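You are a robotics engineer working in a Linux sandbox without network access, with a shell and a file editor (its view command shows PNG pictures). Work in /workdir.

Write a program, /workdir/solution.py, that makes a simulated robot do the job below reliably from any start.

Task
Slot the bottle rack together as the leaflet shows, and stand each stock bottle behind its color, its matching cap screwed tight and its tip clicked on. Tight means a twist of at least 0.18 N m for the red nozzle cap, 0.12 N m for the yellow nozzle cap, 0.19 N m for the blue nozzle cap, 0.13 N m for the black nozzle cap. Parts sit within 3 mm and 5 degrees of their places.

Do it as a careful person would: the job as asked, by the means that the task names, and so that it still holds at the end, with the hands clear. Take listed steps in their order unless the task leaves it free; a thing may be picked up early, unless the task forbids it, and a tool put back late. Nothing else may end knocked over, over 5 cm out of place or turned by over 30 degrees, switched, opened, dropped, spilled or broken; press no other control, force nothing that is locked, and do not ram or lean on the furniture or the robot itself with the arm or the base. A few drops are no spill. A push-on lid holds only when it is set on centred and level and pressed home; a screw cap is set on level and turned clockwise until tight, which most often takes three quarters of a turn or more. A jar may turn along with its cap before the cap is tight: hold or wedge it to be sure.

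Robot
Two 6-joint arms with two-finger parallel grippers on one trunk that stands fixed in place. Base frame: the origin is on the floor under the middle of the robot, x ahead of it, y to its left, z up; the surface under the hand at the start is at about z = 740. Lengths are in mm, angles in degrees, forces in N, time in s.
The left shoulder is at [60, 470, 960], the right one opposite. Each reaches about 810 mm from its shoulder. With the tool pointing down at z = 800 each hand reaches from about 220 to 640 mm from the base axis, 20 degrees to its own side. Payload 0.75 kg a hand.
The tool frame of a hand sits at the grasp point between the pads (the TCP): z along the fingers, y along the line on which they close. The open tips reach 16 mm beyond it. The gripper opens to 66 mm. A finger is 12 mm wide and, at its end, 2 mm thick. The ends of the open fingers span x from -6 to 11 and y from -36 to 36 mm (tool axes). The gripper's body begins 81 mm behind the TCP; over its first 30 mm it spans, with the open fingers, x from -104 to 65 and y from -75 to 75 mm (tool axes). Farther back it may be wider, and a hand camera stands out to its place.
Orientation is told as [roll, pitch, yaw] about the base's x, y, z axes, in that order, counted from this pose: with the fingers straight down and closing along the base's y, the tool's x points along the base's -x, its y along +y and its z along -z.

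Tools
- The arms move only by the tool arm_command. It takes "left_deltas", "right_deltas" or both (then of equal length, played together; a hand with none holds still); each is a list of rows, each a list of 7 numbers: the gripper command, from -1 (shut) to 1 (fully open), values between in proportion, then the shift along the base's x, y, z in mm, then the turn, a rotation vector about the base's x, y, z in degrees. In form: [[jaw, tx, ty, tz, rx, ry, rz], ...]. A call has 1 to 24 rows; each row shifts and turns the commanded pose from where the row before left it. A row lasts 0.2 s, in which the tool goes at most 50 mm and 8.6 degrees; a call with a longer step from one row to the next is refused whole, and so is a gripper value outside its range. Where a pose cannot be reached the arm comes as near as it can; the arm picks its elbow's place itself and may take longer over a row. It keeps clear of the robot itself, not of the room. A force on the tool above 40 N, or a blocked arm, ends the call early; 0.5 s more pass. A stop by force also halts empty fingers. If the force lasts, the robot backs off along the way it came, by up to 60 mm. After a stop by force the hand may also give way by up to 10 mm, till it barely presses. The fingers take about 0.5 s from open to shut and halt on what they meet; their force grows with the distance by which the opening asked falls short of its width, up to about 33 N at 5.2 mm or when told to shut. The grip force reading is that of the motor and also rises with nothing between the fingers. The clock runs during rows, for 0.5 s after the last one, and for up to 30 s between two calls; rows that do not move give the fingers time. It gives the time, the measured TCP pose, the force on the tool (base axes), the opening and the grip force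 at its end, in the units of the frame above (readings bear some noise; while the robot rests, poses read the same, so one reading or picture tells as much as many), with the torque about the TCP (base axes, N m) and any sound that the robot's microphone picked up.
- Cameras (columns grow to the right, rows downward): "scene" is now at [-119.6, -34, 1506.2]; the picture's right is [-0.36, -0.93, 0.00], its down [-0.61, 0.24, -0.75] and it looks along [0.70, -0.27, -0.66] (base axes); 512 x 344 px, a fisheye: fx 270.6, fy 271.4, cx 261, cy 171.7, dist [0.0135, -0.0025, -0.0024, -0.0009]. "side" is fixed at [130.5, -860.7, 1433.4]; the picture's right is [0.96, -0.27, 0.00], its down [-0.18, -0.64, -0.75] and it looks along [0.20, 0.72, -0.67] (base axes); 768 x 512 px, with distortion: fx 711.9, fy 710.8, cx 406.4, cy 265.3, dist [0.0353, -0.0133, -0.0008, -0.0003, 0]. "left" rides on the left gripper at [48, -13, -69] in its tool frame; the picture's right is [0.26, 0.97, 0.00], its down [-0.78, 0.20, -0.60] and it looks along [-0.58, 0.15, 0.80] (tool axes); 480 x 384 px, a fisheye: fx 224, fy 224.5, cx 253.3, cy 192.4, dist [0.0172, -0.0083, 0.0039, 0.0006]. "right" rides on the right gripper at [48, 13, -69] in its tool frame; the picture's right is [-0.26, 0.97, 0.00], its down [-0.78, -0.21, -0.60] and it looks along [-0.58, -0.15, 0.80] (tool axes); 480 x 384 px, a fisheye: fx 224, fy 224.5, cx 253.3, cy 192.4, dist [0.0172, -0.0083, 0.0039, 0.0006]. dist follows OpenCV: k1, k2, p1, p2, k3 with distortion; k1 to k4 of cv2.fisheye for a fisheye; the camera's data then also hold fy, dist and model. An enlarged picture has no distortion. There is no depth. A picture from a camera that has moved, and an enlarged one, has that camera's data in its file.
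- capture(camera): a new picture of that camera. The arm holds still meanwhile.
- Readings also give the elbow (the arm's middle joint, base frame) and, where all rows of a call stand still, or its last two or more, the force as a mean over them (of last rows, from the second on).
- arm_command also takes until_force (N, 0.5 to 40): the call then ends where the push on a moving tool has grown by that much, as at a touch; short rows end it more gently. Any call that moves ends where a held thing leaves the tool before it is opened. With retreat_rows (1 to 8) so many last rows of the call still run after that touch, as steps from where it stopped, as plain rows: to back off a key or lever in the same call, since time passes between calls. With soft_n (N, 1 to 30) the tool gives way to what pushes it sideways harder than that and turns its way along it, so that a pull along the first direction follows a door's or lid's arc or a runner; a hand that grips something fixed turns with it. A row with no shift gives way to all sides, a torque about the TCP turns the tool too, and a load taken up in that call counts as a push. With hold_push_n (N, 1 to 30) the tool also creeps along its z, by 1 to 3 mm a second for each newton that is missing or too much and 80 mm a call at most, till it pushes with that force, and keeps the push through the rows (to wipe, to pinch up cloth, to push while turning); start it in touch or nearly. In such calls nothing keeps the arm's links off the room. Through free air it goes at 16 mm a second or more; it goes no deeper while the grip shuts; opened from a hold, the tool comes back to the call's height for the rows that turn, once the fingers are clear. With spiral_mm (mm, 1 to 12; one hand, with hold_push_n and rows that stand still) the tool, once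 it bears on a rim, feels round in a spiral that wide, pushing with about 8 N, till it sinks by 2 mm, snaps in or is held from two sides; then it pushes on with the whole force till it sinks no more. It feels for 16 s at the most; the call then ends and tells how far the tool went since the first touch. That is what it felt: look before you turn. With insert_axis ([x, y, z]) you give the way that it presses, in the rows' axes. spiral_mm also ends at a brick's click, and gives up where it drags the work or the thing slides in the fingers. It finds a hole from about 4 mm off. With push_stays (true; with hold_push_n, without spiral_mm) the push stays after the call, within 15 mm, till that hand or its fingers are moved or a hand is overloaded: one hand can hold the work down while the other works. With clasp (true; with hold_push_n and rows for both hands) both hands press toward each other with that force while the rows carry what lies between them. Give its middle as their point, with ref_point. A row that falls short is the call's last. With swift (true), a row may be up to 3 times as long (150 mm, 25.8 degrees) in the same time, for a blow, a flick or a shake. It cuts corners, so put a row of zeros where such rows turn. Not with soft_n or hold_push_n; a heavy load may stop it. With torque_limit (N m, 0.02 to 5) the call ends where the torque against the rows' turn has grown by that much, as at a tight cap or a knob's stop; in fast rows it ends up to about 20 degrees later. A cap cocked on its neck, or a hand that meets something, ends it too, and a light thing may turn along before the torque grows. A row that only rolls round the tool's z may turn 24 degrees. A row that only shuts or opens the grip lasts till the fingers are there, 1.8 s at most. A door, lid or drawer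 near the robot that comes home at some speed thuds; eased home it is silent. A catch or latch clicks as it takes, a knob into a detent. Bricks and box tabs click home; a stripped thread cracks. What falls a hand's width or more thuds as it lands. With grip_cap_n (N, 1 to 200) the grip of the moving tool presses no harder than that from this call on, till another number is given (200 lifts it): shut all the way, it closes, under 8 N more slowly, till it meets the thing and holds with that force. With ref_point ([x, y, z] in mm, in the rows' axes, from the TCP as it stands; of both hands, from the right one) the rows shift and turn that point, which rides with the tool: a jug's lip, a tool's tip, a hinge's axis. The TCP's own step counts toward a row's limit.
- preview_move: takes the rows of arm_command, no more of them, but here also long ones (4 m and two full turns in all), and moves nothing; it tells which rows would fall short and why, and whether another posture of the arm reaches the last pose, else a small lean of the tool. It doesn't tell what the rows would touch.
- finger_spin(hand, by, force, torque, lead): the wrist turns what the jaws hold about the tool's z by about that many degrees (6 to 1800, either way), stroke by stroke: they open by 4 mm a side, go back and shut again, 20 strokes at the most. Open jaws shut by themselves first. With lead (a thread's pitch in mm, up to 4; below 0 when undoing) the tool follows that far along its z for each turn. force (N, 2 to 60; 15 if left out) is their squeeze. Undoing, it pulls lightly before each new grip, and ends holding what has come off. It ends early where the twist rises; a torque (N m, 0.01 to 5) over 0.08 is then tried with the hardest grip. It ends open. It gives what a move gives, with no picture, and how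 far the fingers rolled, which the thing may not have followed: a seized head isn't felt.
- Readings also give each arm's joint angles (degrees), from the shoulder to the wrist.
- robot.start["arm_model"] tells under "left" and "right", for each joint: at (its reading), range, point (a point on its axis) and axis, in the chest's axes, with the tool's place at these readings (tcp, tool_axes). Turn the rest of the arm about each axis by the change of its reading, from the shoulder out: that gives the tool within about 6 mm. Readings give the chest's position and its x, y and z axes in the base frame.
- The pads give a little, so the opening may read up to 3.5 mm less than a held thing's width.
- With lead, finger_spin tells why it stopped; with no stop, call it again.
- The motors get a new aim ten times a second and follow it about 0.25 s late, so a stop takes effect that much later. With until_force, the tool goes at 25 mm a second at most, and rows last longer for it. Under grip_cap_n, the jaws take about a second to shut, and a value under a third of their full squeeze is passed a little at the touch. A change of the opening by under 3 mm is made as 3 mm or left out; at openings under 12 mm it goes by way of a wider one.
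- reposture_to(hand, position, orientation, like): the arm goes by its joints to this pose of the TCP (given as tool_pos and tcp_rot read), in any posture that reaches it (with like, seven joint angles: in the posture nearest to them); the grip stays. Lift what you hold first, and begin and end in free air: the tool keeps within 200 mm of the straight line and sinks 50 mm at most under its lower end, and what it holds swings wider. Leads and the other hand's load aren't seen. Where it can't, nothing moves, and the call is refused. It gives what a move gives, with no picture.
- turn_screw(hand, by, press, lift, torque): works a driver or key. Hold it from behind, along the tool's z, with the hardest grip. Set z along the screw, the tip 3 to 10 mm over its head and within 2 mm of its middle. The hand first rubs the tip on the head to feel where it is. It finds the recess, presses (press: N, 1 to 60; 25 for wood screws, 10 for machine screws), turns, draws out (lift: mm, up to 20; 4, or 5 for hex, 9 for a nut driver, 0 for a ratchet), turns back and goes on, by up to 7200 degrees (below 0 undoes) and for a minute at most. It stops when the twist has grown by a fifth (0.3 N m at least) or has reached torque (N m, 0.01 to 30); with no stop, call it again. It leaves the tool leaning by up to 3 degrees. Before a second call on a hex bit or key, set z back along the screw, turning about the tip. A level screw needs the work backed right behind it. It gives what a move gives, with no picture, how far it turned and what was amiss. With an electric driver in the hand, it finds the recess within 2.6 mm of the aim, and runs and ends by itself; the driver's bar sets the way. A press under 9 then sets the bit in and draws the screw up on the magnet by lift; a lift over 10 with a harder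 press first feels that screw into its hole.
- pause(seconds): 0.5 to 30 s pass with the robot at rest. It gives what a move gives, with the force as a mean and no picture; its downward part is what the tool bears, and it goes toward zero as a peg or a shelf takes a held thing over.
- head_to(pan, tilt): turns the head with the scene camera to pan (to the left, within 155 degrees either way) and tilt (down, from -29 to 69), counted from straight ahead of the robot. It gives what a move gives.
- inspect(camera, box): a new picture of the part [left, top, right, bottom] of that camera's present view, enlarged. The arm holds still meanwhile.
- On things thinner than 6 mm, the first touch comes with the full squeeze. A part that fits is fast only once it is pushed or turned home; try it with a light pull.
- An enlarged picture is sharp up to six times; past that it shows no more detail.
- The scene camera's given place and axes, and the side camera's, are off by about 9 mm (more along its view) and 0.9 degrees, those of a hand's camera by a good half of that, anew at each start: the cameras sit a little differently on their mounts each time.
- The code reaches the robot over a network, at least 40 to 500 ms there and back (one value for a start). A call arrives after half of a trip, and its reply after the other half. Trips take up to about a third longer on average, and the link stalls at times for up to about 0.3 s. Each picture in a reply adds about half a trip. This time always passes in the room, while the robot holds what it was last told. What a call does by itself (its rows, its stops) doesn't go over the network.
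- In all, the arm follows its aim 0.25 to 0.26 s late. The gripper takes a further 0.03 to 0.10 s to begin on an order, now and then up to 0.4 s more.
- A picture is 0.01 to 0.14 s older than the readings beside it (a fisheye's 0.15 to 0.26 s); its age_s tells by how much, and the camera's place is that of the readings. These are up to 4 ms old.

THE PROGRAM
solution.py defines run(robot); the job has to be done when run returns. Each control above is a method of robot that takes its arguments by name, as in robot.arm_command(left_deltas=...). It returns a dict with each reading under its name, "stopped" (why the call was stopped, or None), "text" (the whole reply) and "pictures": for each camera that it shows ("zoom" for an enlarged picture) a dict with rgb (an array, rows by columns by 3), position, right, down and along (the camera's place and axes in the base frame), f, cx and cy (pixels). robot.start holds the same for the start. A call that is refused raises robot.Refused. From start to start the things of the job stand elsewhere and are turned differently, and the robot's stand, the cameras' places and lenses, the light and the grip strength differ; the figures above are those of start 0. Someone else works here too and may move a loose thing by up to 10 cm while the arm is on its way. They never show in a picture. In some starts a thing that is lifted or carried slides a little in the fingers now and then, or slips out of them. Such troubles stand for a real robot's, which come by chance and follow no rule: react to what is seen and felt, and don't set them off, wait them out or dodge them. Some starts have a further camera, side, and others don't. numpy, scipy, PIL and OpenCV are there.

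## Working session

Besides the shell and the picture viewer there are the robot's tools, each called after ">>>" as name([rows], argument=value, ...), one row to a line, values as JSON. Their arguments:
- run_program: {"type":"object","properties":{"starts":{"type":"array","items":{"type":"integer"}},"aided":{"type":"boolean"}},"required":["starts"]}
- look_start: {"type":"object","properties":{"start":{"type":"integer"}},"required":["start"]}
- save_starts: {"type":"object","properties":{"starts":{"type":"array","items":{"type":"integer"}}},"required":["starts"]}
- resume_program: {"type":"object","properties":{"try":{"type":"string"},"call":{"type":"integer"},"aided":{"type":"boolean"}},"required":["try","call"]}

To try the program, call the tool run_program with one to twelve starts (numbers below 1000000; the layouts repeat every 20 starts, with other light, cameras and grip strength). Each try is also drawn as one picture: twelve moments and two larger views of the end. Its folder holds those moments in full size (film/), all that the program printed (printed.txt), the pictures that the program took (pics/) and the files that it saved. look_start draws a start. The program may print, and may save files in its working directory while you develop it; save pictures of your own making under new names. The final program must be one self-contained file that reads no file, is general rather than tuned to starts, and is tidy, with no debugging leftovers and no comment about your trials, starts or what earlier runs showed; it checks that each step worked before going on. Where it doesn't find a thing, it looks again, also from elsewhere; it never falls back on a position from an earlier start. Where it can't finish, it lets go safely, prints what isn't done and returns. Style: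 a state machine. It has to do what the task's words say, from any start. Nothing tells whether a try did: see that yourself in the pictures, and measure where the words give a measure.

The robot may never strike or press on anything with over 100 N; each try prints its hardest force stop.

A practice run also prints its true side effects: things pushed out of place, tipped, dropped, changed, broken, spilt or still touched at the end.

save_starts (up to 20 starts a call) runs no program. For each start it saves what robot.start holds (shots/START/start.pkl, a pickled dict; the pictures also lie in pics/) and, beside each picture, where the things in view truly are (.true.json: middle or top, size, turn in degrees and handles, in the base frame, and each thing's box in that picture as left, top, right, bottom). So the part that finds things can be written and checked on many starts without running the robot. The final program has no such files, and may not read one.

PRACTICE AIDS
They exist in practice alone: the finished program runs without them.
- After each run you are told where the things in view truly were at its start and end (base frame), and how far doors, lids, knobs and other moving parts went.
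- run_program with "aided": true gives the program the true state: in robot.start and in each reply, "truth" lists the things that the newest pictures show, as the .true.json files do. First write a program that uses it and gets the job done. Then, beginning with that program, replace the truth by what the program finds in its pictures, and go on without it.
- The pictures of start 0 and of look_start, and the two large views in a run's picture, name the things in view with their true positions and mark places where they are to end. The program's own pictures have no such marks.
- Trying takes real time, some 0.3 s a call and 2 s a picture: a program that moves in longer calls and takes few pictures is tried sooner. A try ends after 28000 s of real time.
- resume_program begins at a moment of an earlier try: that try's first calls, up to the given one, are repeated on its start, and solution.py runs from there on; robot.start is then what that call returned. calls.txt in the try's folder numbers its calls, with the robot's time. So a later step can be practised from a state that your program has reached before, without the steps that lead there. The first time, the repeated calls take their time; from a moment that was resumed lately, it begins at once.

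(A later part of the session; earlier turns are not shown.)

```bash
cd /workdir; cat src/a_geom.py src/b_shapes.py
```

```text
import collections
import enum
import functools
import itertools
import math
import numpy as np
import cv2
from scipy.linalg import block_diag
from scipy.ndimage import median_filter
from scipy.spatial import ConvexHull
from scipy.spatial.transform import Rotation

DOWN = np.diag([-1.0, 1.0, -1.0])
UP = np.array([0.0, 0.0, 1.0])


def vec(*values):
    return np.array(values, float)


def unit(v):
    return np.asarray(v, float) / np.linalg.norm(v)


def turn(rotvec_deg):
    return cv2.Rodrigues(np.radians(np.asarray(rotvec_deg, float)))[0]


def rotvec(R):
    return Rotation.from_matrix(R).as_rotvec(degrees=True)


def rot_z(deg):
    c, s = math.cos(math.radians(deg)), math.sin(math.radians(deg))
    return np.array([[c, -s, 0], [s, c, 0], [0, 0, 1.0]])


def rot_y(deg):
    c, s = math.cos(math.radians(deg)), math.sin(math.radians(deg))
    return np.array([[c, 0, s], [0, 1.0, 0], [-s, 0, c]])


def rot_x(deg):
    c, s = math.cos(math.radians(deg)), math.sin(math.radians(deg))
    return np.array([[1.0, 0, 0], [0, c, -s], [0, s, c]])


def pose(p=(0, 0, 0), R=None):
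    T = np.eye(4)
    T[:3, 3] = p
    if R is not None:
        T[:3, :3] = R
    return T


def inv(T):
    return pose(-T[:3, :3].T @ T[:3, 3], T[:3, :3].T)


def apply(T, points):
    return np.asarray(points, float) @ T[:3, :3].T + T[:3, 3]


def shifted(T, d):
    return pose(T[:3, 3] + d, T[:3, :3])


def wrap(deg):
    return (deg + 180.0) % 360.0 - 180.0


def heading(v):
    return math.degrees(math.atan2(v[1], v[0]))


def angle_between(a, b):
    return math.degrees(math.acos(np.clip(unit(a) @ unit(b), -1, 1)))


def tool_rotation(yaw, lean=0.0):
    """Fingers down, leaning by `lean` toward the heading `yaw`; the camera trails that heading."""
    return rot_z(yaw) @ rot_y(-lean) @ DOWN


class Chain:
    """Kinematics of one arm: waist, shoulder, elbow and a spherical wrist."""

    def __init__(self, model, chest):
        used = [0, 1, 3, 4, 5, 6]
        point, axis = np.array(model["point"]), np.array(model["axis"])
        self.limits = np.array(model["range"])[used]
        self.shoulder = point[1] + chest
        self.side = math.copysign(1.0, axis[0][2])
        upper = point[3] - point[1]
        self.upper = np.linalg.norm(upper)
        self.fore = np.linalg.norm(point[5] - point[3])
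        self.hand = np.linalg.norm(np.array(model["tcp"]) - point[5])
        ahead = rot_z(self.side * model["at"][0])[:, 0]
        self.crook = math.degrees(math.atan2(upper @ ahead, upper[2])) - model["at"][1]

    def frames(self, q):
        """Elbow, wrist and tool pose at the joint angles q."""
        waist = rot_z(self.side * q[0])
        elbow = self.shoulder + waist @ rot_y(q[1] + self.crook)[:, 2] * self.upper
        fore = waist @ rot_y(q[1] + q[2])
        wrist = elbow + fore[:, 2] * self.fore
        R = fore @ rot_z(self.side * q[3]) @ rot_y(q[4]) @ rot_z(self.side * q[5])
        return elbow, wrist, pose(wrist + R[:, 2] * self.hand, R)

    def forward(self, q):
        return self.frames(q)[2]

    def solve(self, T, near=None):
        """Joint angles for the tool pose T, or None: elbow up, wrist bent as at `near` or else forward."""
        d = T[:3, 3] - T[:3, 2] * self.hand - self.shoulder
        r, span = math.hypot(d[0], d[1]), np.linalg.norm(d)
        bend = (span ** 2 - self.upper ** 2 - self.fore ** 2) / (2 * self.upper * self.fore)
        if abs(bend) >= 1:
            return None
        bend = math.acos(bend)
        lift = math.atan2(r, d[2]) - math.atan2(self.fore * math.sin(bend), self.upper + self.fore * math.cos(bend))
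        q = np.zeros(6)
        q[0] = self.side * heading(d)
        q[1] = math.degrees(lift) - self.crook
        q[2] = math.degrees(bend) + self.crook
        W = (rot_z(self.side * q[0]) @ rot_y(q[1] + q[2])).T @ T[:3, :3]
        q[3] = self.side * math.degrees(math.atan2(W[1, 2], W[0, 2]))
        q[4] = math.degrees(math.acos(np.clip(W[2, 2], -1, 1)))
        q[5] = self.side * math.degrees(math.atan2(W[2, 1], -W[2, 0]))
        if near is not None:
            if near[4] < 0:
                q[3:] = wrap(q[3] + 180), -q[4], q[5] + 180
            q[5] = near[5] + wrap(q[5] - near[5])
        return q

    def jacobian(self, q):
        """Tool shift (mm) and turn (degrees) for one degree of each joint."""
        T = self.forward(q)
        J = np.zeros((6, 6))
        for j in range(6):
            U = self.forward(q + 0.01 * np.eye(6)[j])
            J[:, j] = np.r_[U[:3, 3] - T[:3, 3], rotvec(U[:3, :3] @ T[:3, :3].T)] / 0.01
        return J


def read_pose(reply, hand):
    roll, pitch, yaw = reply[hand + "_tcp_rot"]
    return pose(reply[hand + "_tool_pos"], rot_z(yaw) @ rot_y(pitch) @ rot_x(roll) @ DOWN)


def read_joints(reply, hand):
    return np.array(reply[hand + "_joint angles"], float)[[0, 1, 3, 4, 5, 6]]


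def pose_angles(T):
    return Rotation.from_matrix(T[:3, :3] @ DOWN).as_euler("xyz", degrees=True)


# ---------------------------------------------------------------- solid models

PINE, WALNUT, RED, YELLOW, BLUE, BLACK, WHITE, TABLE, OPEN, SHEEN, BORE = range(11)
COLORS = {"red": RED, "yellow": YELLOW, "blue": BLUE, "black": BLACK}


class Faceted:
    """A union of convex pieces, with the straight edges that a camera can follow. `blocks` are boxes
    that enclose it; `labels` are (left, right, bottom, top, material) on its face toward -y."""

    def __init__(self, material, pieces, edges, blocks=(), labels=(), step=2.0):
        self.material, self.blocks, self.labels = material, np.array(blocks, float), labels
        width = max(len(piece) for piece in pieces)
        self.planes = np.array([list(piece) + [piece[0]] * (width - len(piece)) for piece in pieces], np.float32)
        points, tangents = [], []
        for a, b in edges:
            a, b = vec(*a), vec(*b)
            n = max(1, int(np.linalg.norm(b - a) / step))
            points += [a + (b - a) * (i + 0.5) / n for i in range(n)]
            tangents += [(b - a) / n] * n
        self.points, self.tangents = np.array(points), np.array(tangents)
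        corners = np.array(edges, float).reshape(-1, 3)
        self.middle = (corners.min(0) + corners.max(0)) / 2
        self.radius = np.linalg.norm(corners - self.middle, axis=1).max() + 2

    def outline(self, eye):
        return self.points, self.tangents

    def cast(self, eye, rays):
        """Distance to the first hit, and its material and normal."""
        normals = self.planes[..., :3]
        slope = (rays.astype(np.float32) @ normals.reshape(-1, 3).T).reshape(len(rays), *normals.shape[:2])
        slope[np.abs(slope) < 1e-7] = 1e-7
        t = (self.planes[..., 3] - normals @ eye).astype(np.float32) / slope
        entries = np.where(slope < 0, t, -np.inf)
        enter = entries.max(2)
        leave = np.where(slope > 0, t, np.inf).min(2)
        enter = np.where((enter < leave) & (enter > 0), enter, np.inf)
        rows, piece = np.arange(len(rays)), enter.argmin(1)
        depth, normal = enter[rows, piece], normals[piece, entries[rows, piece].argmax(1)]
        material = np.full(len(rays), self.material)
        x, _, z = (eye + rays * np.minimum(depth, 1e4)[:, None]).T
        for left, right, bottom, top, paint in self.labels:
            material[(normal[:, 1] < -0.9) & (left < x) & (x < right) & (bottom < z) & (z < top)] = paint
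        if self.labels:
            material[(normal[:, 1] < -0.9) & (rays[:, 1] < 0.3)] = SHEEN
        return depth, material, normal

    def gap(self, points):
        """How far the points lie outside."""
        return box_gap(np.maximum(self.blocks[:, :1] - points, points - self.blocks[:, 1:]))


def box_gap(excess):
    return (np.linalg.norm(np.maximum(excess, 0), axis=-1) + np.minimum(excess.max(-1), 0)).min(0)


def box_planes(low, high):
    return [(*(-np.eye(3)[k]), -low[k]) for k in range(3)] + [(*np.eye(3)[k], high[k]) for k in range(3)]


def notched_plate(half, y, z, top=(), bottom=(), bevel=0.25):
    """Pieces and edges of a plate along x; each notch is (middle, width, depth)."""
    notches = sorted([(*n, True) for n in top] + [(*n, False) for n in bottom])
    pieces, start = [], -half
    for middle, width, depth, on_top in notches:
        pieces.append(box_planes((start, y[0], z[0]), (middle - width / 2, y[1], z[1])))
        low, high = (z[0], z[1] - depth) if on_top else (z[0] + depth, z[1])
        pieces.append(box_planes((middle - width / 2 - 1, y[0], low), (middle + width / 2 + 1, y[1], high)))
        start = middle + width / 2
    pieces.append(box_planes((start, y[0], z[0]), (half, y[1], z[1])))
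    end, z0, z1 = half - bevel, z[0] + bevel, z[1] - bevel
    ring = [(-end, z0)]
    for middle, width, depth in sorted(bottom):
        w = width / 2 + bevel
        ring += [(middle - w, z0), (middle - w, z0 + depth), (middle + w, z0 + depth), (middle + w, z0)]
    ring += [(end, z0), (end, z1)]
    for middle, width, depth in sorted(top, reverse=True):
        w = width / 2 + bevel
        ring += [(middle + w, z1), (middle + w, z1 - depth), (middle - w, z1 - depth), (middle - w, z1)]
    ring.append((-end, z1))
    faces = (y[0] + bevel, y[1] - bevel)
    edges = [((a[0], face, a[1]), (b[0], face, b[1])) for a, b in zip(ring, ring[1:] + ring[:1]) for face in faces]
    edges += [((x, faces[0], h), (x, faces[1], h)) for x, h in ring]
    return pieces, edges


class Turned:
    """A body of revolution about z. Each profile row is radius, height, the material up to
    the next row, and whether the circle there shows as an edge. `drums` (radius, top) enclose it."""

    def __init__(self, material, profile, drums, step=1.0):
        self.material, self.drums, self.step = material, np.array(drums, float), step
        table = np.array(profile, float)
        self.r0, self.z0, self.r1, self.z1 = table[:-1, 0], table[:-1, 1], table[1:, 0], table[1:, 1]
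        self.materials = table[:-1, 2].astype(int)
        self.middle = vec(0, 0, (table[:, 1].min() + table[:, 1].max()) / 2)
        self.radius = np.hypot(table[:, 0], table[:, 1] - self.middle[2]).max() + 2
        points, tangents, faces, drawn = [], [], [], []
        for k, (r, z, _, shows) in enumerate(profile[1:-1], 1):
            a = np.arange(0, 2 * math.pi, step / r)
            outward = np.c_[np.cos(a), np.sin(a), np.zeros(len(a))]
            points.append(r * outward + z * UP)
            tangents.append(np.cross(UP, outward) * step)
            faces.append([(self.z1[j] - self.z0[j]) * outward - (self.r1[j] - self.r0[j]) * UP for j in (k - 1, k)])
            drawn += [bool(shows)] * len(a)
        self.points, self.tangents, self.faces, self.drawn = np.vstack(points), np.vstack(tangents), np.hstack(faces), np.array(drawn)

    def outline(self, eye):
        use = self.drawn | ((self.faces * (eye - self.points)).sum(-1).prod(0) < 0)
        points, tangents = [self.points[use]], [self.tangents[use]]
        bearing, distance = math.atan2(eye[1], eye[0]), math.hypot(eye[0], eye[1]) + 1e-9
        for r0, z0, r1, z1 in zip(self.r0, self.z0, self.r1, self.z1):
            if z1 - z0 < 0.5:
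                continue
            grazing = (r0 + (r1 - r0) * (eye[2] - z0) / (z1 - z0)) / distance
            if abs(grazing) < 1:
                n = max(1, int(math.hypot(r1 - r0, z1 - z0) / self.step))
                for a in (bearing - math.acos(grazing), bearing + math.acos(grazing)):
                    low, high = vec(r0 * math.cos(a), r0 * math.sin(a), z0), vec(r1 * math.cos(a), r1 * math.sin(a), z1)
                    points.append(low + np.outer((np.arange(n) + 0.5) / n, high - low))
                    tangents.append(np.tile((high - low) / n, (n, 1)))
        return np.vstack(points), np.vstack(tangents)

    def cast(self, eye, rays):
        dr, dz = self.r1 - self.r0, self.z1 - self.z0
        dz = np.where(np.abs(dz) < 0.01, 0.01, dz)
        k = dr / dz
        base, rate = self.r0 + k * (eye[2] - self.z0), rays[:, 2:] * k
        a = (rays[:, :2] ** 2).sum(1)[:, None] - rate ** 2
        b = (rays[:, :2] @ eye[:2])[:, None] - rate * base
        square = b * b - a * (eye[:2] @ eye[:2] - base ** 2)
        root = np.sqrt(np.maximum(square, 0))
        t = np.stack([-b - root, -b + root]) / np.where(np.abs(a) < 1e-12, 1e-12, a)
        share = (eye[2] + t * rays[:, 2:] - self.z0) / dz
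        t = np.where((square > 0) & (share >= 0) & (share <= 1) & (t > 0), t, np.inf).min(0)
        part = t.argmin(1)
        t = t[np.arange(len(rays)), part]
        outward = eye[:2] + rays[:, :2] * np.where(np.isfinite(t), t, 0)[:, None]
        outward /= np.linalg.norm(outward, axis=1, keepdims=True) + 1e-9
        normal = np.c_[outward * dz[part, None], -dr[part]] / np.hypot(dr, dz)[part, None]
        return t, self.materials[part], normal

    def gap(self, points):
        height = np.maximum(points[:, 2] - self.drums[:, 1:], -points[:, 2])
        return box_gap(np.dstack([np.hypot(points[:, 0], points[:, 1]) - self.drums[:, :1], height]))


def hull_planes(points):
    return [(*row[:3], -row[3]) for row in np.unique(ConvexHull(points).equations.round(5), axis=0)]


@functools.lru_cache(maxsize=64)
def fingers_shape(opening, margin=0.0):
    """Both fingers in the tool's frame, fattened outward by `margin`."""
    pieces, edges = [], []
    for side in (-1, 1):
        def section(back):
            inner = opening / 2 - 0.2 + 0.09 * back
            outer = inner + 1.15 + 0.303 * back
            near, far = 8.93 + 0.216 * back, -1.0 - 0.343 * back
            return [(x, side * y, FINGER_END - back) for x, y in ((near, inner), (far, inner), (far, outer), (near, outer))]

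        end = section(0)
        knuckle = [(x, side * (opening / 2 + y), z) for y in (4.5, 27)
                   for x, z in ((18, -27), (30, -41), (33.5, -48), (30, -56), (24, -80), (-24, -80), (-24, -45))]
        for corners in (end + section(66), knuckle):
            pieces.append([(*p[:3], p[3] + (margin if p[1] * side > -0.9 else 0)) for p in hull_planes(corners)])
        edges += [(end[0], end[1]), (end[3], section(30)[3]), (end[1], section(52)[1])]
    shape = Faceted(BLACK, pieces, edges, step=1.0)
    shape.middle, shape.radius = vec(0, 0, -30), 200.0
    return shape


@functools.lru_cache(maxsize=64)
def hand_beads(opening):
    """Balls (x, y, z, radius) that fill the fingers, the gripper's body and the camera, in the tool's frame."""
    beads = []
    for back in (1, 6, 11, 17, 24, 32, 41, 51, 62):
        r = 0.6 + 0.15 * back
        across = np.linspace(-1 - 0.343 * back + r, 8.9 + 0.216 * back - r, 3)
        beads += [(x, side * (opening / 2 + 0.09 * back + r), FINGER_END - back, r) for x in across for side in (-1, 1)]
    knuckles = ((8, -34), (22, -48), (0, -52), (-14, -54), (16, -68), (-14, -70))
    beads += [(x, side * (opening / 2 + 16), z, 12) for x, z in knuckles for side in (-1, 1)]
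    beads += [(x, y, -88, 13) for x in (-14, 14) for y in np.linspace(-64, 64, 8)]
    beads += [(x, y, z, 16) for x, z in ((-52, -122), (-74, -118), (-95, -114)) for y in (-10, 10)]
    beads += [(54, y, -77, 13) for y in (-15, 0, 15)]
    return np.array(beads + [(0, 0, z, 40) for z in (-120, -160, -200)], float)


FINGER_END, FINGER_MIDDLE = 16.0, 4.0
PITCH, SLOT, HALF_SPAN = 57.0, 6.8, 28.5
FLOOR_TOP, GROOVE_FLOOR, RACK_TOP = 12.0, 9.0, 62.0
STATIONS = [PITCH * k for k in range(-2, 3)]
CELLS = {name: PITCH * (k - 1.5) for k, name in enumerate(COLORS)}
DIVIDER_HEIGHT, RAIL_HEIGHT, BOTTLE_HEIGHT, CAP_HEIGHT, TIP_HEIGHT = 53.0, 50.0, 106.0, 33.5, 18.7


def rack_base_shape():
    floor = notched_plate(132, (-48, 48), (0, FLOOR_TOP), top=[(x, SLOT, FLOOR_TOP - GROOVE_FLOOR) for x in STATIONS])
    wall = notched_plate(132, (HALF_SPAN - 3, HALF_SPAN + 3), (FLOOR_TOP, RACK_TOP), top=[(x, SLOT, 25.7) for x in STATIONS])
    blocks = [((-132, -48, 0), (132, 48, FLOOR_TOP)), ((-132, HALF_SPAN - 3, 0), (132, HALF_SPAN + 3, RACK_TOP))]
    return Faceted(PINE, floor[0] + wall[0], floor[1] + wall[1], blocks)


def divider_shape():
    pieces, edges = notched_plate(44, (-3, 3), (0, DIVIDER_HEIGHT), [(-HALF_SPAN, SLOT, 28)], [(HALF_SPAN, SLOT, 28.3)])
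    return Faceted(WALNUT, pieces, edges, [((-44, -3, 0), (44, 3, DIVIDER_HEIGHT))], step=1.0)


def rail_shape():
    pieces, edges = notched_plate(132, (-3, 3), (0, RAIL_HEIGHT), bottom=[(x, SLOT, 24.5) for x in STATIONS])
    labels = [(-114, 114, 26.5, 47.5, WHITE)]
    for name, x in CELLS.items():
        labels += [(x - 25.5, x + 25.5, 28.5, 45.3, COLORS[name]), (x - 14.8, x + 14.8, 6, 20, COLORS[name])]
    for left, right, bottom, top, _ in labels[1:]:
        ring = [(left, -3, bottom), (right, -3, bottom), (right, -3, top), (left, -3, top)]
        edges += zip(ring, ring[1:] + ring[:1])
    return Faceted(PINE, pieces, edges, [((-132, -3, 0), (132, 3, RAIL_HEIGHT))], labels, step=1.5)


def bottle_shape(c):
    return Turned(c, [(0, 0, WHITE, 0), (21.5, 0, WHITE, 0), (23.4, 2, WHITE, 0), (23.4, 14, c, 1), (23.4, 79, WHITE, 1),
                      (23.4, 84, WHITE, 0), (21.8, 87.5, WHITE, 0), (13, 93, WHITE, 0), (13, BOTTLE_HEIGHT, WHITE, 0),
                      (12.2, BOTTLE_HEIGHT, BORE, 1), (12.2, 92, BORE, 0), (0, 92, BORE, 0)], [(23.4, 85), (20.5, 89), (13, BOTTLE_HEIGHT)])


def cap_shape(c):
    return Turned(c, [(0, 0, c, 0), (16.2, 0, c, 1), (16.2, 13, c, 1), (7.2, 13, c, 0), (4.6, 18.5, c, 0), (3, 18.5, c, 0),
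                      (3, 27, c, 0), (1.7, CAP_HEIGHT, c, 1), (0, CAP_HEIGHT, c, 0)],
                  [(16.3, 13), (7, 18.5), (3, CAP_HEIGHT)], step=0.6)


def tip_shape(c):
    return Turned(c, [(0, 0, c, 0), (6.25, 0, c, 1), (6.25, 15, c, 0), (5.6, 17, c, 0), (4.2, TIP_HEIGHT - 0.2, c, 1),
                      (0, TIP_HEIGHT, c, 0)], [(6.25, TIP_HEIGHT)], step=0.5)


BASE, DIVIDER, RAIL = rack_base_shape(), divider_shape(), rail_shape()
BOTTLE = {name: bottle_shape(c) for name, c in COLORS.items()}
CAP = {name: cap_shape(c) for name, c in COLORS.items()}
TIP = {name: tip_shape(c) for name, c in COLORS.items()}
```

```bash
cd /workdir; cat src/c_vision.py src/d_arm.py
```

```text
# ---------------------------------------------------------------- pictures

class View:
    """One picture with its lens; T is the camera's place as the robot reports it."""

    def __init__(self, picture, cast=(0.0, 0.0)):
        self.rgb = np.ascontiguousarray(picture["rgb"])
        self.height, self.width = self.rgb.shape[:2]
        u, _, vt = np.linalg.svd(np.c_[picture["right"], picture["down"], picture["along"]])
        self.T = pose(picture["position"], u @ vt)
        self.focal = vec(picture["f"], picture.get("fy", picture["f"]))
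        self.centre = vec(picture["cx"], picture["cy"])
        self.fisheye = picture.get("model") == "fisheye"
        self.dist = np.array(picture["dist"], float) if self.fisheye else None
        smooth = cv2.GaussianBlur(self.rgb.astype(np.float32), (0, 0), 0.6)
        red, green, blue = np.moveaxis(np.log(smooth + 8), 2, 0)
        light = (red + green + blue) / 3
        self.level = float(np.percentile(light[::3, ::3], 90))
        self.features = np.dstack([red - green - cast[0], blue - green - cast[1], light - self.level]).astype(np.float32)
        self.tones = smooth

    def bent(self, theta):
        s = theta * theta
        k = self.dist
        return theta * (1 + s * (k[0] + s * (k[1] + s * (k[2] + s * k[3]))))

    def project(self, P):
        """Pixels of points given in the camera's frame."""
        if self.fisheye:
            r = np.hypot(P[..., 0], P[..., 1]) + 1e-9
            scale = self.bent(np.minimum(np.arctan2(r, P[..., 2]), 1.5)) / r
        else:
            scale = 1 / np.maximum(P[..., 2], 1e-3)
        return P[..., :2] * scale[..., None] * self.focal + self.centre

    def rays(self, uv):
        xy = (np.asarray(uv, float) - self.centre) / self.focal
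        r = np.hypot(xy[..., 0], xy[..., 1]) + 1e-9
        theta = np.arctan(r)
        if self.fisheye:
            theta = r.copy()
            for _ in range(4):
                theta += r - self.bent(theta)
        return np.concatenate([xy * (np.sin(theta) / r)[..., None], np.cos(theta)[..., None]], -1)

    def shows(self, uv, margin=3):
        inside = (uv[..., 0] >= margin) & (uv[..., 0] < self.width - margin)
        inside &= (uv[..., 1] >= margin) & (uv[..., 1] < self.height - margin)
        if self.fisheye and self.width < 500:
            inside &= np.linalg.norm(uv - self.centre, axis=-1) < 228 - margin
        return inside

    def sample(self, image, uv):
        grid = uv.reshape(-1, uv.shape[-2], 2).astype(np.float32)
        out = cv2.remap(image, grid[..., 0], grid[..., 1], cv2.INTER_LINEAR, borderMode=cv2.BORDER_REPLICATE)
        return out.reshape(*uv.shape[:-1], -1)

    @property
    def odds(self):
        if not hasattr(self, "_odds"):
            self._odds = material_odds(self.features, self.tones > 246)
        return self._odds

    def odds_at(self, uv, material):
        u = np.clip(np.rint(uv[..., 0]).astype(int), 0, self.width - 1)
        v = np.clip(np.rint(uv[..., 1]).astype(int), 0, self.height - 1)
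        return self.odds[v, u, material]


# Mean and spread of each material in log(red/green), log(blue/green) and log brightness.
PALETTE = np.array([
    [0.20, -0.33, -0.30, 0.09, 0.13, 0.40],
    [0.40, -0.22, -1.10, 0.12, 0.13, 0.40],
    [1.15, 0.00, -0.95, 0.35, 0.18, 0.50],
    [0.20, -1.40, -0.70, 0.15, 0.50, 0.50],
    [-0.55, 0.70, -0.80, 0.25, 0.30, 0.50],
    [0.00, 0.00, -1.70, 0.10, 0.10, 0.45],
    [0.01, -0.02, -0.15, 0.04, 0.06, 0.35],
    [-0.08, 0.07, -0.35, 0.04, 0.05, 0.30]], np.float32)


def material_odds(features, burnt):
    """For each pixel, the chance of each material; a burnt-out channel gives only a bound."""
    out = np.empty(features.shape[:2] + (len(PALETTE),), np.float32)
    glare = np.nonzero(burnt.any(-1))
    red, green, blue = burnt[glare].T
    may_be_higher, may_be_lower = np.c_[red, blue, red & False], np.c_[green, green, red | True]
    for k, row in enumerate(PALETTE):
        miss = (features - row[:3]) / row[3:]
        out[..., k] = (1 + (miss ** 2).sum(-1) / 6) ** -4.5 / row[3:].prod()
        miss = miss[glare]
        miss = np.where(np.where(miss < 0, may_be_higher, may_be_lower), 0.3 * miss, miss)
        out[..., k][glare] = (1 + (miss ** 2).sum(-1) / 6) ** -4.5 * (1.0 if k in (PINE, WHITE) else 0.1)
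    return out / out.sum(-1, keepdims=True)


def colour_cast(picture):
    """The camera's tint, taken from the bright, nearly grey pixels."""
    view = View(picture)
    a, b, light = view.features[view.tones.max(-1) < 250].T
    bright = light > np.percentile(light, 80)
    tint = vec(0.03, -0.05)
    for reach in (0.2, 0.12, 0.06):
        grey = bright & (np.hypot(a - tint[0], b - tint[1]) < reach)
        if grey.sum() > 50:
            tint = vec(np.median(a[grey]), np.median(b[grey]))
    return tint


# ---------------------------------------------------------------- fitting models to pictures

class Body:
    """Rigidly joined shapes at the pose T. `spread` is the doubt about that pose, in mm and
    degrees along the base axes, or None for a body that only hides others."""

    def __init__(self, parts, T, spread=None, rides=False):
        self.parts = parts if isinstance(parts, list) else [(parts, np.eye(4))]
        self.T, self.rides = T.copy(), rides
        self.spread = None if spread is None else np.array(spread, float)
        self.seen, self.agreement, self.doubt = 0, 0.0, None


def trace(bodies, eye, rays):
    """Distance, material, normal and body index of what each ray meets first."""
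    depth, material = np.full(len(rays), np.inf), np.full(len(rays), OPEN)
    normal, owner = np.zeros((len(rays), 3)), np.full(len(rays), -1)
    for index, body in enumerate(bodies):
        for shape, place in body.parts:
            T = body.T @ place
            to_middle = apply(T, shape.middle) - eye
            gap = to_middle @ to_middle - shape.radius ** 2
            near = np.flatnonzero(rays @ to_middle > math.sqrt(gap)) if gap > 0 else np.arange(len(rays))
            if len(near):
                t, m, n = shape.cast(apply(inv(T), eye), rays[near] @ T[:3, :3])
                first = t < depth[near]
                hit = near[first]
                depth[hit], material[hit], normal[hit], owner[hit] = t[first], m[first], n[first] @ T[:3, :3].T, index
    return depth, material, normal, owner


def visible_edges(view, camera, bodies, index, spacing=4.0, most=700):
    """Points of a body's edges that the view shows, with the materials on their two sides."""
    body, eye, to_camera = bodies[index], camera[:3, 3], inv(camera)
    points, tangents = [], []
    for shape, place in body.parts:
        T = body.T @ place
        p, t = shape.outline(apply(inv(T), eye))
        points.append(apply(T, p))
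        tangents.append(t @ T[:3, :3].T)
    P, tangent = np.vstack(points), np.vstack(tangents)
    local = apply(to_camera, P)
    uv = view.project(local)
    along = view.project(apply(to_camera, P + tangent)) - uv
    length = np.linalg.norm(along, axis=1) + 1e-9
    share = np.minimum(length / spacing, 1) * view.shows(uv) * (local[:, 2] > 5)
    share *= min(1, 2 * most / max(share.sum(), 1))
    keep = np.flatnonzero(np.diff(np.floor(np.r_[0, np.cumsum(share)])) > 0)
    P, uv = P[keep], uv[keep]
    across = np.c_[-along[keep, 1], along[keep, 0]] / length[keep, None]
    distance = np.linalg.norm(P - eye, axis=1)
    reach = np.maximum(1.3, 0.75 * view.focal[0] / distance)[:, None]
    rays = view.rays(np.vstack([uv - reach * across, uv + reach * across])) @ camera[:3, :3].T
    depth, material, normal, owner = (a.reshape(2, len(P), *a.shape[1:]) for a in trace(bodies, eye, rays))
    facing = np.abs((normal * rays.reshape(2, len(P), 3)).sum(-1))
    rim = (facing < 0.35) & (owner[::-1] != index)
    on_body = (owner == index) & (np.abs(depth - distance) < np.where(rim, 25, 12))
    clear = (depth > distance - 1.5) | (on_body & (rim | (depth > distance - 6)))
    painted = (owner == index).all(0) & (facing < 0.3).any(0)
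    crease = ((material[0] != material[1]) & ~painted) | ((normal[0] * normal[1]).sum(-1) < 0.6)
    ends = rays.reshape(2, len(P), 3) * np.minimum(depth, 1e4)[..., None]
    crease |= (np.abs(((ends[0] - ends[1]) * normal).sum(-1)) > 1.5).any(0)
    glancing = (material == SHEEN) | ((material == WALNUT) & (facing < 0.22))
    material[glancing] = SHEEN
    good = (on_body & ~glancing).any(0) & clear.all(0) & crease
    return {"local": apply(inv(body.T), P[good]), "across": across[good], "material": material[:, good],
            "rise": normal[1, good, 2] - normal[0, good, 2]}


def edge_evidence(view, uv, edges, reach):
    """How much each offset along the normals looks like the expected edge."""
    across, (left, right) = edges["across"], edges["material"]
    offsets = np.arange(-reach - 3, reach + 3.5)
    line = uv[:, None] + offsets[:, None] * across[:, None]
    sideways = across[:, None, ::-1] * (1, -1)
    tones = sum(view.sample(view.tones, line + k * sideways) for k in (-1, 0, 1)) / 3
    change = (tones[:, 4:-2] - tones[:, 2:-4]) / ((tones[:, 5:-1] + tones[:, 1:-5]) / 2 + 12)
    light = change.mean(-1)
    strength = np.sqrt(light ** 2 + 2.0 * ((change - light[..., None]) ** 2).sum(-1))
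    steep = np.linalg.norm(tones[:, 4:-2] - tones[:, 2:-4], axis=-1)

    def fits(own, other):
        chance = view.odds_at(line, np.minimum(np.where(own == OPEN, other, own), TABLE)[:, None])
        return np.where((own >= SHEEN)[:, None], 0.7, np.where((own == OPEN)[:, None], 1 - chance, chance))

    before, after = fits(left, right), fits(right, left)
    sides = (0.06 + (before[:, :-6] + before[:, 1:-5]) / 2) * (0.06 + (after[:, 6:] + after[:, 5:-1]) / 2)
    same = (left == right)[:, None]
    wrong_way = same & (np.abs(edges["rise"]) > 0.6)[:, None] & (light * edges["rise"][:, None] < 0)
    score = sides * np.where(wrong_way, 0.3, 1.0) * strength / (strength + 0.12) * np.where(same, 0.7, 1.0)
    peak = np.zeros_like(steep, bool)
    peak[:, 1:-1] = (steep[:, 1:-1] >= steep[:, :-2]) & (steep[:, 1:-1] > steep[:, 2:])
    peak &= (strength > 0.03) & view.shows(line[:, 3:-3], 2)
    curve = np.ones_like(steep)
    curve[:, 1:-1] = 2 * steep[:, 1:-1] - steep[:, :-2] - steep[:, 2:]
    place = offsets[3:-3] + np.gradient(steep, axis=1) / np.maximum(curve, 1e-6)
    return np.where(peak, score, 0.0), np.where(peak, place, 0.0)


def skew_rows(gradient, arm):
    """Derivative of gradient . dP for a shift (mm) and a turn (degrees) with lever `arm`."""
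    return np.c_[gradient, np.radians(np.cross(arm, gradient))]


def nudged(T, step, pivot):
    R = turn(step[3:])
    return pose(pivot + R @ (T[:3, 3] - pivot) + step[:3], R @ T[:3, :3])


def deviation(T, reference):
    return np.r_[T[:3, 3] - reference[:3, 3], rotvec(T[:3, :3] @ reference[:3, :3].T)]


def refine(views, camera, bodies, doubt=None, reaches=(8, 4, 2.5), anchors=None, noise=1.0):
    """Moves the camera and the free bodies until their edges lie on those in the views. `doubt` is the
    covariance of the camera, or of the camera and all free bodies. Returns the camera's pose and the
    new covariance of all of them; each free body gets its pose and a verdict."""
    free = [k for k, body in enumerate(bodies) if body.spread is not None]
    anchors = list(anchors or [camera] + [bodies[k].T for k in free])
    size = 6 * (len(free) + 1)
    prior = np.diag(np.concatenate([np.full(6, 1e-3)] + [bodies[k].spread for k in free]) ** 2)
    if doubt is not None:
        prior[:len(doubt), :len(doubt)] = doubt
    prior = np.linalg.inv(prior)
    normal = prior
    for reach in reaches:
        found = []
        for k in free:
            bodies[k].seen, bodies[k].agreement = 0, 0.0
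        for view in views:
            zoom = max(1.0, view.focal[0] / 400) if len(views) > 1 else 1.0
            for slot, k in enumerate(free, 1):
                edges = visible_edges(view, camera, bodies, k)
                if len(edges["local"]):
                    uv = view.project(apply(inv(camera) @ bodies[k].T, edges["local"]))
                    found.append((view, zoom, slot, edges, uv, *edge_evidence(view, uv, edges, math.ceil(reach * zoom) + 1)))
        for width in reach * vec(0.6, 0.45, 0.3, 0.25):
            normal = prior.copy()
            poses = [camera] + [bodies[k].T for k in free]
            offset = np.concatenate([deviation(T, anchor) for T, anchor in zip(poses, anchors)])
            pull = -prior @ offset
            verdicts = []
            for view, zoom, slot, edges, uv, score, place in found:
                body, across = bodies[free[slot - 1]], edges["across"]
                P = apply(body.T, edges["local"])
                local = apply(inv(camera), P)
                now = view.project(local)
                miss = place - ((now - uv) * across).sum(1)[:, None]
                weight = score * np.exp(-0.5 * (miss / (width * zoom)) ** 2)
                rows, best = np.arange(len(P)), weight.argmax(1)
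                miss, trust = miss[rows, best], weight[rows, best] / (weight.sum(1) + 0.08)
                verdicts.append((body, len(P), ((np.abs(miss) < 1.5 * zoom) & (score[rows, best] > 0.1)).sum()))
                gradient = np.stack([((view.project(local + 0.01 * e) - now) * across).sum(1) for e in np.eye(3)], 1)
                gradient = gradient @ camera[:3, :3].T / 0.01
                J = np.zeros((len(P), size))
                J[:, 6 * slot:6 * slot + 6] = skew_rows(gradient, P - body.T[:3, 3])
                if not body.rides:
                    J[:, :6] = -skew_rows(gradient, P - camera[:3, 3])
                w = trust / (noise * zoom * max(1.0, width)) ** 2
                normal += (J.T * w) @ J
                pull += (J.T * w) @ miss
            step = np.linalg.solve(normal, pull)
            for slot, k in enumerate(free, 1):
                bodies[k].T = nudged(bodies[k].T, step[6 * slot:6 * slot + 6], bodies[k].T[:3, 3])
            moved = nudged(camera, step[:6], camera[:3, 3])
            carry = moved @ inv(camera)
            for k, body in enumerate(bodies):
                if body.rides:
                    body.T = carry @ body.T
                    if k in free:
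                        anchors[free.index(k) + 1] = carry @ anchors[free.index(k) + 1]
            camera = moved
        for body, count, matched in verdicts:
            body.agreement = (body.agreement * body.seen + matched) / (body.seen + count)
            body.seen += count
    covariance = np.linalg.inv(normal)
    for slot, k in enumerate(free, 1):
        bodies[k].doubt = covariance[6 * slot:6 * slot + 6, 6 * slot:6 * slot + 6]
    return camera, covariance


def patches(view, camera, bodies, indices, count=260):
    """Points just inside the outlines of some bodies (sign 1) and just outside (sign -1)."""
    points, materials, signs = [], [], []
    for k in indices:
        edges = visible_edges(view, camera, bodies, k)
        P = apply(bodies[k].T, edges["local"])
        if not len(P):
< truncated lines 300-397 >
...in best):
                best.append((score, spot, yaw))
        return best

    stride = spot_stride(shape)
    probes = apply(rest, shape.middle + 0.7 * (shape.points[::len(shape.points) // 16] - shape.middle)) * (0.15, 0.15, 1)
    paints = {shape.material} | {label[4] for label in getattr(shape, "labels", ())[1:]}
    promise = sum(chance(spots[:, None] + probes, paint) - 0.12 * (paint != shape.material) for paint in paints).mean(1)
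    spots = spots[promise > min(0.3, 0.6 * promise.max(initial=0) + 0.05) - 0.12 * (len(paints) - 1)]
    if not len(spots):
        return []
    spots = spots[rng.permutation(len(spots))[:1500]]
    cells = np.floor(spots[:, :2] / (0.35 * np.linalg.norm(spots.mean(0) - eye)))
    turns = 1 if isinstance(shape, Turned) and rest[2, 2] > 0.99 else int(np.clip(shape.radius / 2, 16, 40))
    found = []
    for cell in np.unique(cells, axis=0):
        here = spots[(cells == cell).all(1)]
        for yaw in np.arange(turns) * 360 / turns:
            points, materials, weights = stencil(shape, pose(here.mean(0), rot_z(yaw)) @ rest, eye)
            scores = chance(here[:, None] + (points - here.mean(0)), materials) @ weights
            found += [(scores[k], here[k], yaw) for k in np.argsort(-scores)[:most] if scores[k] > 0.1]
    found = [polished(spot, yaw) for _, spot, yaw in distinct(found, 2 * most + 10)]
    return [pose(spot, rot_z(yaw)) @ rest for _, spot, yaw in distinct(found, most)]


def spot_stride(shape):
    return float(np.clip(shape.radius / 10, 2.5, 10.0))


# ---------------------------------------------------------------- arms

FULL_OPENING = 66.0
ROW_MM, ROW_DEG, ROLL_DEG, ROWS = 49.0, 8.5, 20.0, 24
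FRICTION = vec(0.24, 0.71, 0.44, 0.12, 0.13, 0.33)
SAG = vec(0.0, -1.1, -0.65, 0.0, 0.0, 0.0)
GIVE = vec(0.0, 0.19, 0.23, 0.0, 0.9, 0.0)
# What the readings may be off by: six joint offsets, shift and tilt of the shoulder, the camera's seat.
ARM_DOUBT = vec(0.8, 0.7, 0.6, 2.5, 1.5, 2.5, 3, 3, 4, 0.5, 0.5, 4, 4, 4.5, 0.4, 0.4, 0.4)


def jaw_for(opening):
    return float(np.clip(2 * opening / FULL_OPENING - 1, -1, 1))


class Trouble(Exception):
    """A step did not work out; the state machine decides what to do next."""


class Lost(Trouble):
    """A thing is not where it was thought to be."""

    def __init__(self, thing, how="is not where it was"):
        super().__init__(f"the {thing.name} {how}")
        self.thing = thing


class Link:
    """The robot's controls, with the newest readings and the sounds heard."""

    def __init__(self, robot):
        self.robot, self.reading, self.sounds = robot, robot.start, []

    def call(self, control, **arguments):
        try:
            reply = getattr(self.robot, control)(**arguments)
        except self.robot.Refused as refusal:
            raise Trouble(f"{control} was refused: {refusal}")
        if "left_tool_pos" in reply:
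            self.reading = reply
        self.sounds.append(str(reply.get("heard") or ""))
        heard(self, control, reply)  # dev
        return reply

    def heard(self, *words):
        return any(word in sound for sound in self.sounds for word in words)


class Arm:
    """One arm. Poses are true ones: the readings corrected by `error`, which the cameras calibrate."""

    def __init__(self, link, name):
        start = link.robot.start
        self.link, self.name = link, name
        self.chain = Chain(start["arm_model"][name], vec(*start["chest position"]))
        self.mount = inv(read_pose(start, name)) @ View(start["pictures"][name]).T
        self.cast = colour_cast(start["pictures"][name])
        self.error, self.doubt = np.zeros(len(ARM_DOUBT)), ARM_DOUBT
        self.jaw, self.width = 1.0, 0.0
        self.held = self.grip = self.first_grip = None
        self.sag, self.way = SAG.copy(), np.zeros(6)
        self.aim, self.goal = self.q + self.sag, self.q

    @property
    def q(self):
        joints = read_joints(self.link.reading, self.name)
        exact = self.chain.solve(read_pose(self.link.reading, self.name), joints)
        return exact if exact is not None and np.abs(exact - joints).max() < 2 else joints

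    def read(self, what):
        return self.link.reading[f"{self.name}_{what}"]

    def footing(self, error):
        return nudged(np.eye(4), np.r_[error[6:11], 0], self.chain.shoulder)

    def tool(self, q=None, error=None):
        error = self.error if error is None else error
        return self.footing(error) @ self.chain.forward((self.q if q is None else q) + error[:6])

    def eye(self, error=None):
        """The camera in the tool's frame."""
        return nudged(self.mount, (self.error if error is None else error)[11:], self.mount[:3, 3])

    def camera(self, view, error=None):
        return self.tool(error=error) @ self.eye(error)

    def solve(self, T, near=None):
        q = self.chain.solve(inv(self.footing(self.error)) @ T, near)
        return None if q is None else q - self.error[:6]

    def strain(self, q):
        """A cost that grows toward the joints' limits, a stretched elbow and a straight wrist."""
        if q is None:
            return math.inf
        bend = q[2] - self.chain.crook
        if not (16 < bend and q[2] < 160 and q[1] < 67 and abs(q[3]) < 135 and 14 < abs(q[4]) and -100 < q[4] < 120 and abs(q[5]) < 165):
            return math.inf
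        return (0.5 * (max(0, 42 - bend) + max(0, q[2] - 140) + max(0, 35 - abs(q[4])) + max(0, q[4] - 108))
                + 0.08 * abs(q[3]) + 0.02 * abs(q[5]))

    def rows(self, aims):
        rows = []
        for first, last in zip([self.aim] + aims, aims):
            only_rolls = np.abs(last - first)[:5].max() < 1e-6
            n = int(np.abs(last - first).max() / (ROLL_DEG if only_rolls else ROW_DEG)) + 1
            while True:
                poses = [self.chain.forward(first + (last - first) * k / n) for k in range(n + 1)]
                steps = np.array([deviation(b, a) for a, b in zip(poses, poses[1:])])
                if only_rolls or (np.linalg.norm(steps.reshape(-1, 2, 3), axis=2) < (ROW_MM, ROW_DEG)).all():
                    break
                n += 1
            rows += [[float(self.jaw), *step] for step in steps.tolist()]
        return rows

    def send(self, aims, **options):
        """Plays the joint aims."""
        rows = self.rows(aims)
        calls = math.ceil(len(rows) / ROWS)
        for k in range(calls):
            part = rows[k * len(rows) // calls:(k + 1) * len(rows) // calls]
            stopped = self.link.call("arm_command", **{self.name + "_deltas": part}, **options)["stopped"]
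            if stopped:
                self.aim, self.goal, self.way = self.q, self.q, np.zeros(6)
                raise Trouble(f"the {self.name} arm was stopped: {stopped}")
        self.aim = aims[-1]

    def follow(self, path, touching=False, **options):
        """Goes through the joint angles of the path, leading each joint by its sag and friction."""
        aims, aim, last, way = [], self.aim, self.goal if touching else self.q, self.way
        for q in path:
            moves = np.abs(q - last) > 0.03
            way = np.where(moves, np.sign(q - last), way)
            aim = np.where(moves, q + self.sag + way * FRICTION, aim)
            last = np.where(moves, q, last)
            aims.append(aim)
        before = self.q
        old = self.aim  # dev
        self.send(aims, **options)
        moved(self, before, old, aims, path, way, touching)  # dev
        self.way, self.goal = way, last
        if not touching:
            driven = np.abs(last - before) > 0.03
            self.sag = self.sag + np.where(driven, 0.6, 0.0) * np.clip(last - self.q, -1, 1)

    def line(self, start, end, near, pace=40.0):
        """Joint angles along a straight line, in steps of at most `pace`; None where the arm can't."""
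        swing = rotvec(end[:3, :3] @ start[:3, :3].T)
        ahead = [unit(T[:3, 1] * (1, 1, 0) + 1e-9) for T in (start, end)]
        short = wrap(heading(ahead[1]) - heading(ahead[0])) if np.linalg.norm(swing) > 30 else 0.0
        for about_z in (short, short - math.copysign(360, short)):
            tilt = rotvec(rot_z(-about_z) @ end[:3, :3] @ start[:3, :3].T)
            shift = end[:3, 3] - start[:3, 3]
            n = int(max(np.linalg.norm(shift) / pace, (abs(about_z) + np.linalg.norm(tilt)) / 8.0)) + 1
            path, q = [], near
            for share in np.arange(1, n + 1) / n:
                T = pose(start[:3, 3] + shift * share, rot_z(about_z * share) @ turn(tilt * share) @ start[:3, :3])
                before, q = q, self.solve(T, q)
                if q is None or np.abs(q - before).max() > 40 or abs(q[5]) > 173:
                    break
                path.append(q)
            else:
                return path
        return None

    def route(self, poses, pace=40.0, near=None):
        near = self.q if near is None else near
        path, start = [], self.tool(near)
        for end in poses:
            leg = self.line(start, end, near, pace)
            if leg is None:
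                return None
            path, start, near = path + leg, end, leg[-1]
        return path

    def move(self, *poses, pace=40.0, touching=False, **options):
        """Straight lines through the poses; in touch with something, from the last goal on."""
        path = self.route(poses, pace, self.goal if touching else None)
        if path is None:
            raise Trouble(f"the {self.name} arm can't get to {poses[-1][:3, 3].round()}")
        self.follow(path + path[-1:], touching, **options)

    def bearing(self, q, force):
        """The aim with which the tool, held up at q, bears straight down with that force."""
        torque = np.degrees(self.chain.jacobian(q)[2]) * -force / 1000
        way = np.where(np.abs(GIVE * torque) > 0.1, np.sign(torque), self.way)
        return q + self.sag + GIVE * torque + way * FRICTION

    def relax(self):
        """Stops pressing on whatever the tool touches."""
        self.send([self.q + self.sag] * 2)
        self.goal, self.way = self.q, np.zeros(6)

    def settle(self, T, within=0.5, point=(0, 0, 0), tries=6):
        """Corrects until `point` of the tool is that near its place, seen from above. Returns the miss."""
        for attempt in range(tries + 1):
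            now = self.tool()
            miss = apply(T, point) - apply(now, point)
            twist = rotvec(T[:3, :3] @ now[:3, :3].T)
            if attempt == tries or (np.hypot(*miss[:2]) < within and abs(miss[2]) < 1 + 2 * within
                                    and np.abs(twist).max() < 0.3 + within):
                return miss
            J = self.chain.jacobian(self.q)
            J[:3] += np.radians(np.cross(J[3:].T, now[:3, :3] @ vec(*point))).T
            weight = vec(1, 1, 0.3, 0.6, 0.6, 1.0)
            stiff = vec(1.5, 2.0, 1.5, 0.3, 0.3, 0.3) * (np.linalg.norm(miss) < 2.5)
            A = np.vstack([J * weight[:, None], np.diag(stiff)])
            step = np.linalg.lstsq(A, np.r_[np.r_[miss, twist] * weight, np.zeros(6)], rcond=None)[0]
            self.follow([self.q + step])

    def set_opening(self, opening, **options):
        self.jaw = jaw_for(opening)
        self.send([self.aim], **options)

    def repost(self, T, like=None):
        """Goes to T by the joints, which also tells exactly where the arm aims."""
        aim = self.solve(T, like) + SAG
        target = self.chain.forward(aim)
        self.link.call("reposture_to", hand=self.name, position=target[:3, 3].tolist(),
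                       orientation=pose_angles(target).tolist(), like=np.insert(aim, 2, 0.0).tolist())
        self.aim, self.goal, self.sag, self.way = aim, self.q, SAG.copy(), np.zeros(6)

    @property
    def grips(self):
        """Whether the shut fingers are as far apart as what they should hold is wide."""
        return -4 < self.read("opening") - self.width < 2

    @property
    def load(self):
        """The pose of the thing in the hand."""
        return self.tool() @ self.grip

    def picture(self):
        return View(self.link.call("capture", camera=self.name)["pictures"][self.name], self.cast)

    def fingers(self):
        return Body(fingers_shape(round(max(self.read("opening"), 0.5)), 1.0), self.tool(), rides=True)


class Head:
    """The scene camera."""

    def __init__(self, link):
        self.link, self.cast = link, colour_cast(link.robot.start["pictures"]["scene"])
        self.error, self.doubt = np.zeros(6), vec(6, 6, 10, 0.7, 0.7, 0.7)

    def camera(self, view, error=None):
        return view.T @ nudged(np.eye(4), self.error if error is None else error, np.zeros(3))

    def panorama(self, low, high, tilt=52.0, focal=850.0, tile=(170, 114)):
        """Enlarged pictures of the table between two corners, joined into one view."""
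        self.link.call("head_to", pan=5.0, tilt=tilt)
        whole = View(self.link.call("capture", camera="scene")["pictures"]["scene"])
        corners = np.array([(x, y, z) for x in np.linspace(low[0], high[0], 5) for y in np.linspace(low[1], high[1], 5)
                            for z in (TABLE_TOP, TABLE_TOP + 120)])
        local = apply(inv(whole.T), corners)
        uv = np.clip(whole.project(local), 0, (whole.width, whole.height))
        flat = local[:, :2] / local[:, 2:] * focal
        origin, size = flat.min(0), np.ptp(flat, axis=0).astype(int)
        rays = np.dstack([*np.meshgrid(*[(origin[k] + np.arange(size[k])) / focal for k in (0, 1)]), np.ones(size[::-1])])
        rgb, depth = np.zeros((*size[::-1], 3), np.uint8), np.zeros(size[::-1], np.float32)
        counts = np.ceil(np.ptp(uv, axis=0) / (0.9 * np.array(tile))).astype(int)
        for cell in np.ndindex(*counts):
            middle = uv.min(0) + np.ptp(uv, axis=0) * (np.array(cell) + 0.5) / counts
            corner = np.clip(middle - np.array(tile) / 2, 0, vec(whole.width, whole.height) - tile).astype(int)
            part = self.link.call("inspect", camera="scene", box=[*corner.tolist(), *(corner + tile).tolist()])
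            part = View(part["pictures"]["zoom"])
            at = part.project(rays @ (whole.T[:3, :3].T @ part.T[:3, :3])).astype(np.float32)
            inside = np.minimum(at, (part.width - 1, part.height - 1) - at).min(-1)
            tones, usual = cv2.remap(part.rgb, at[..., 0], at[..., 1], cv2.INTER_CUBIC), whole.sample(whole.tones, whole.project(rays[::4, ::4]))
            fair = (inside[::4, ::4] > 0) & (np.maximum(usual.max(-1), tones[::4, ::4].max(-1)) < 240) & (usual.min(-1) > 40)
            gain = np.median(usual[fair].sum(-1) / (tones[::4, ::4][fair].sum(-1) + 1)) if fair.sum() > 100 else 1.0
            rgb[inside > depth] = np.minimum(tones[inside > depth] * gain, 255)
            depth = np.maximum(depth, inside)
        right, down, along = whole.T[:3, :3].T
        return View({"rgb": rgb, "position": whole.T[:3, 3], "right": right, "down": down, "along": along,
                     "f": focal, "cx": -origin[0], "cy": -origin[1]}, self.cast)
```

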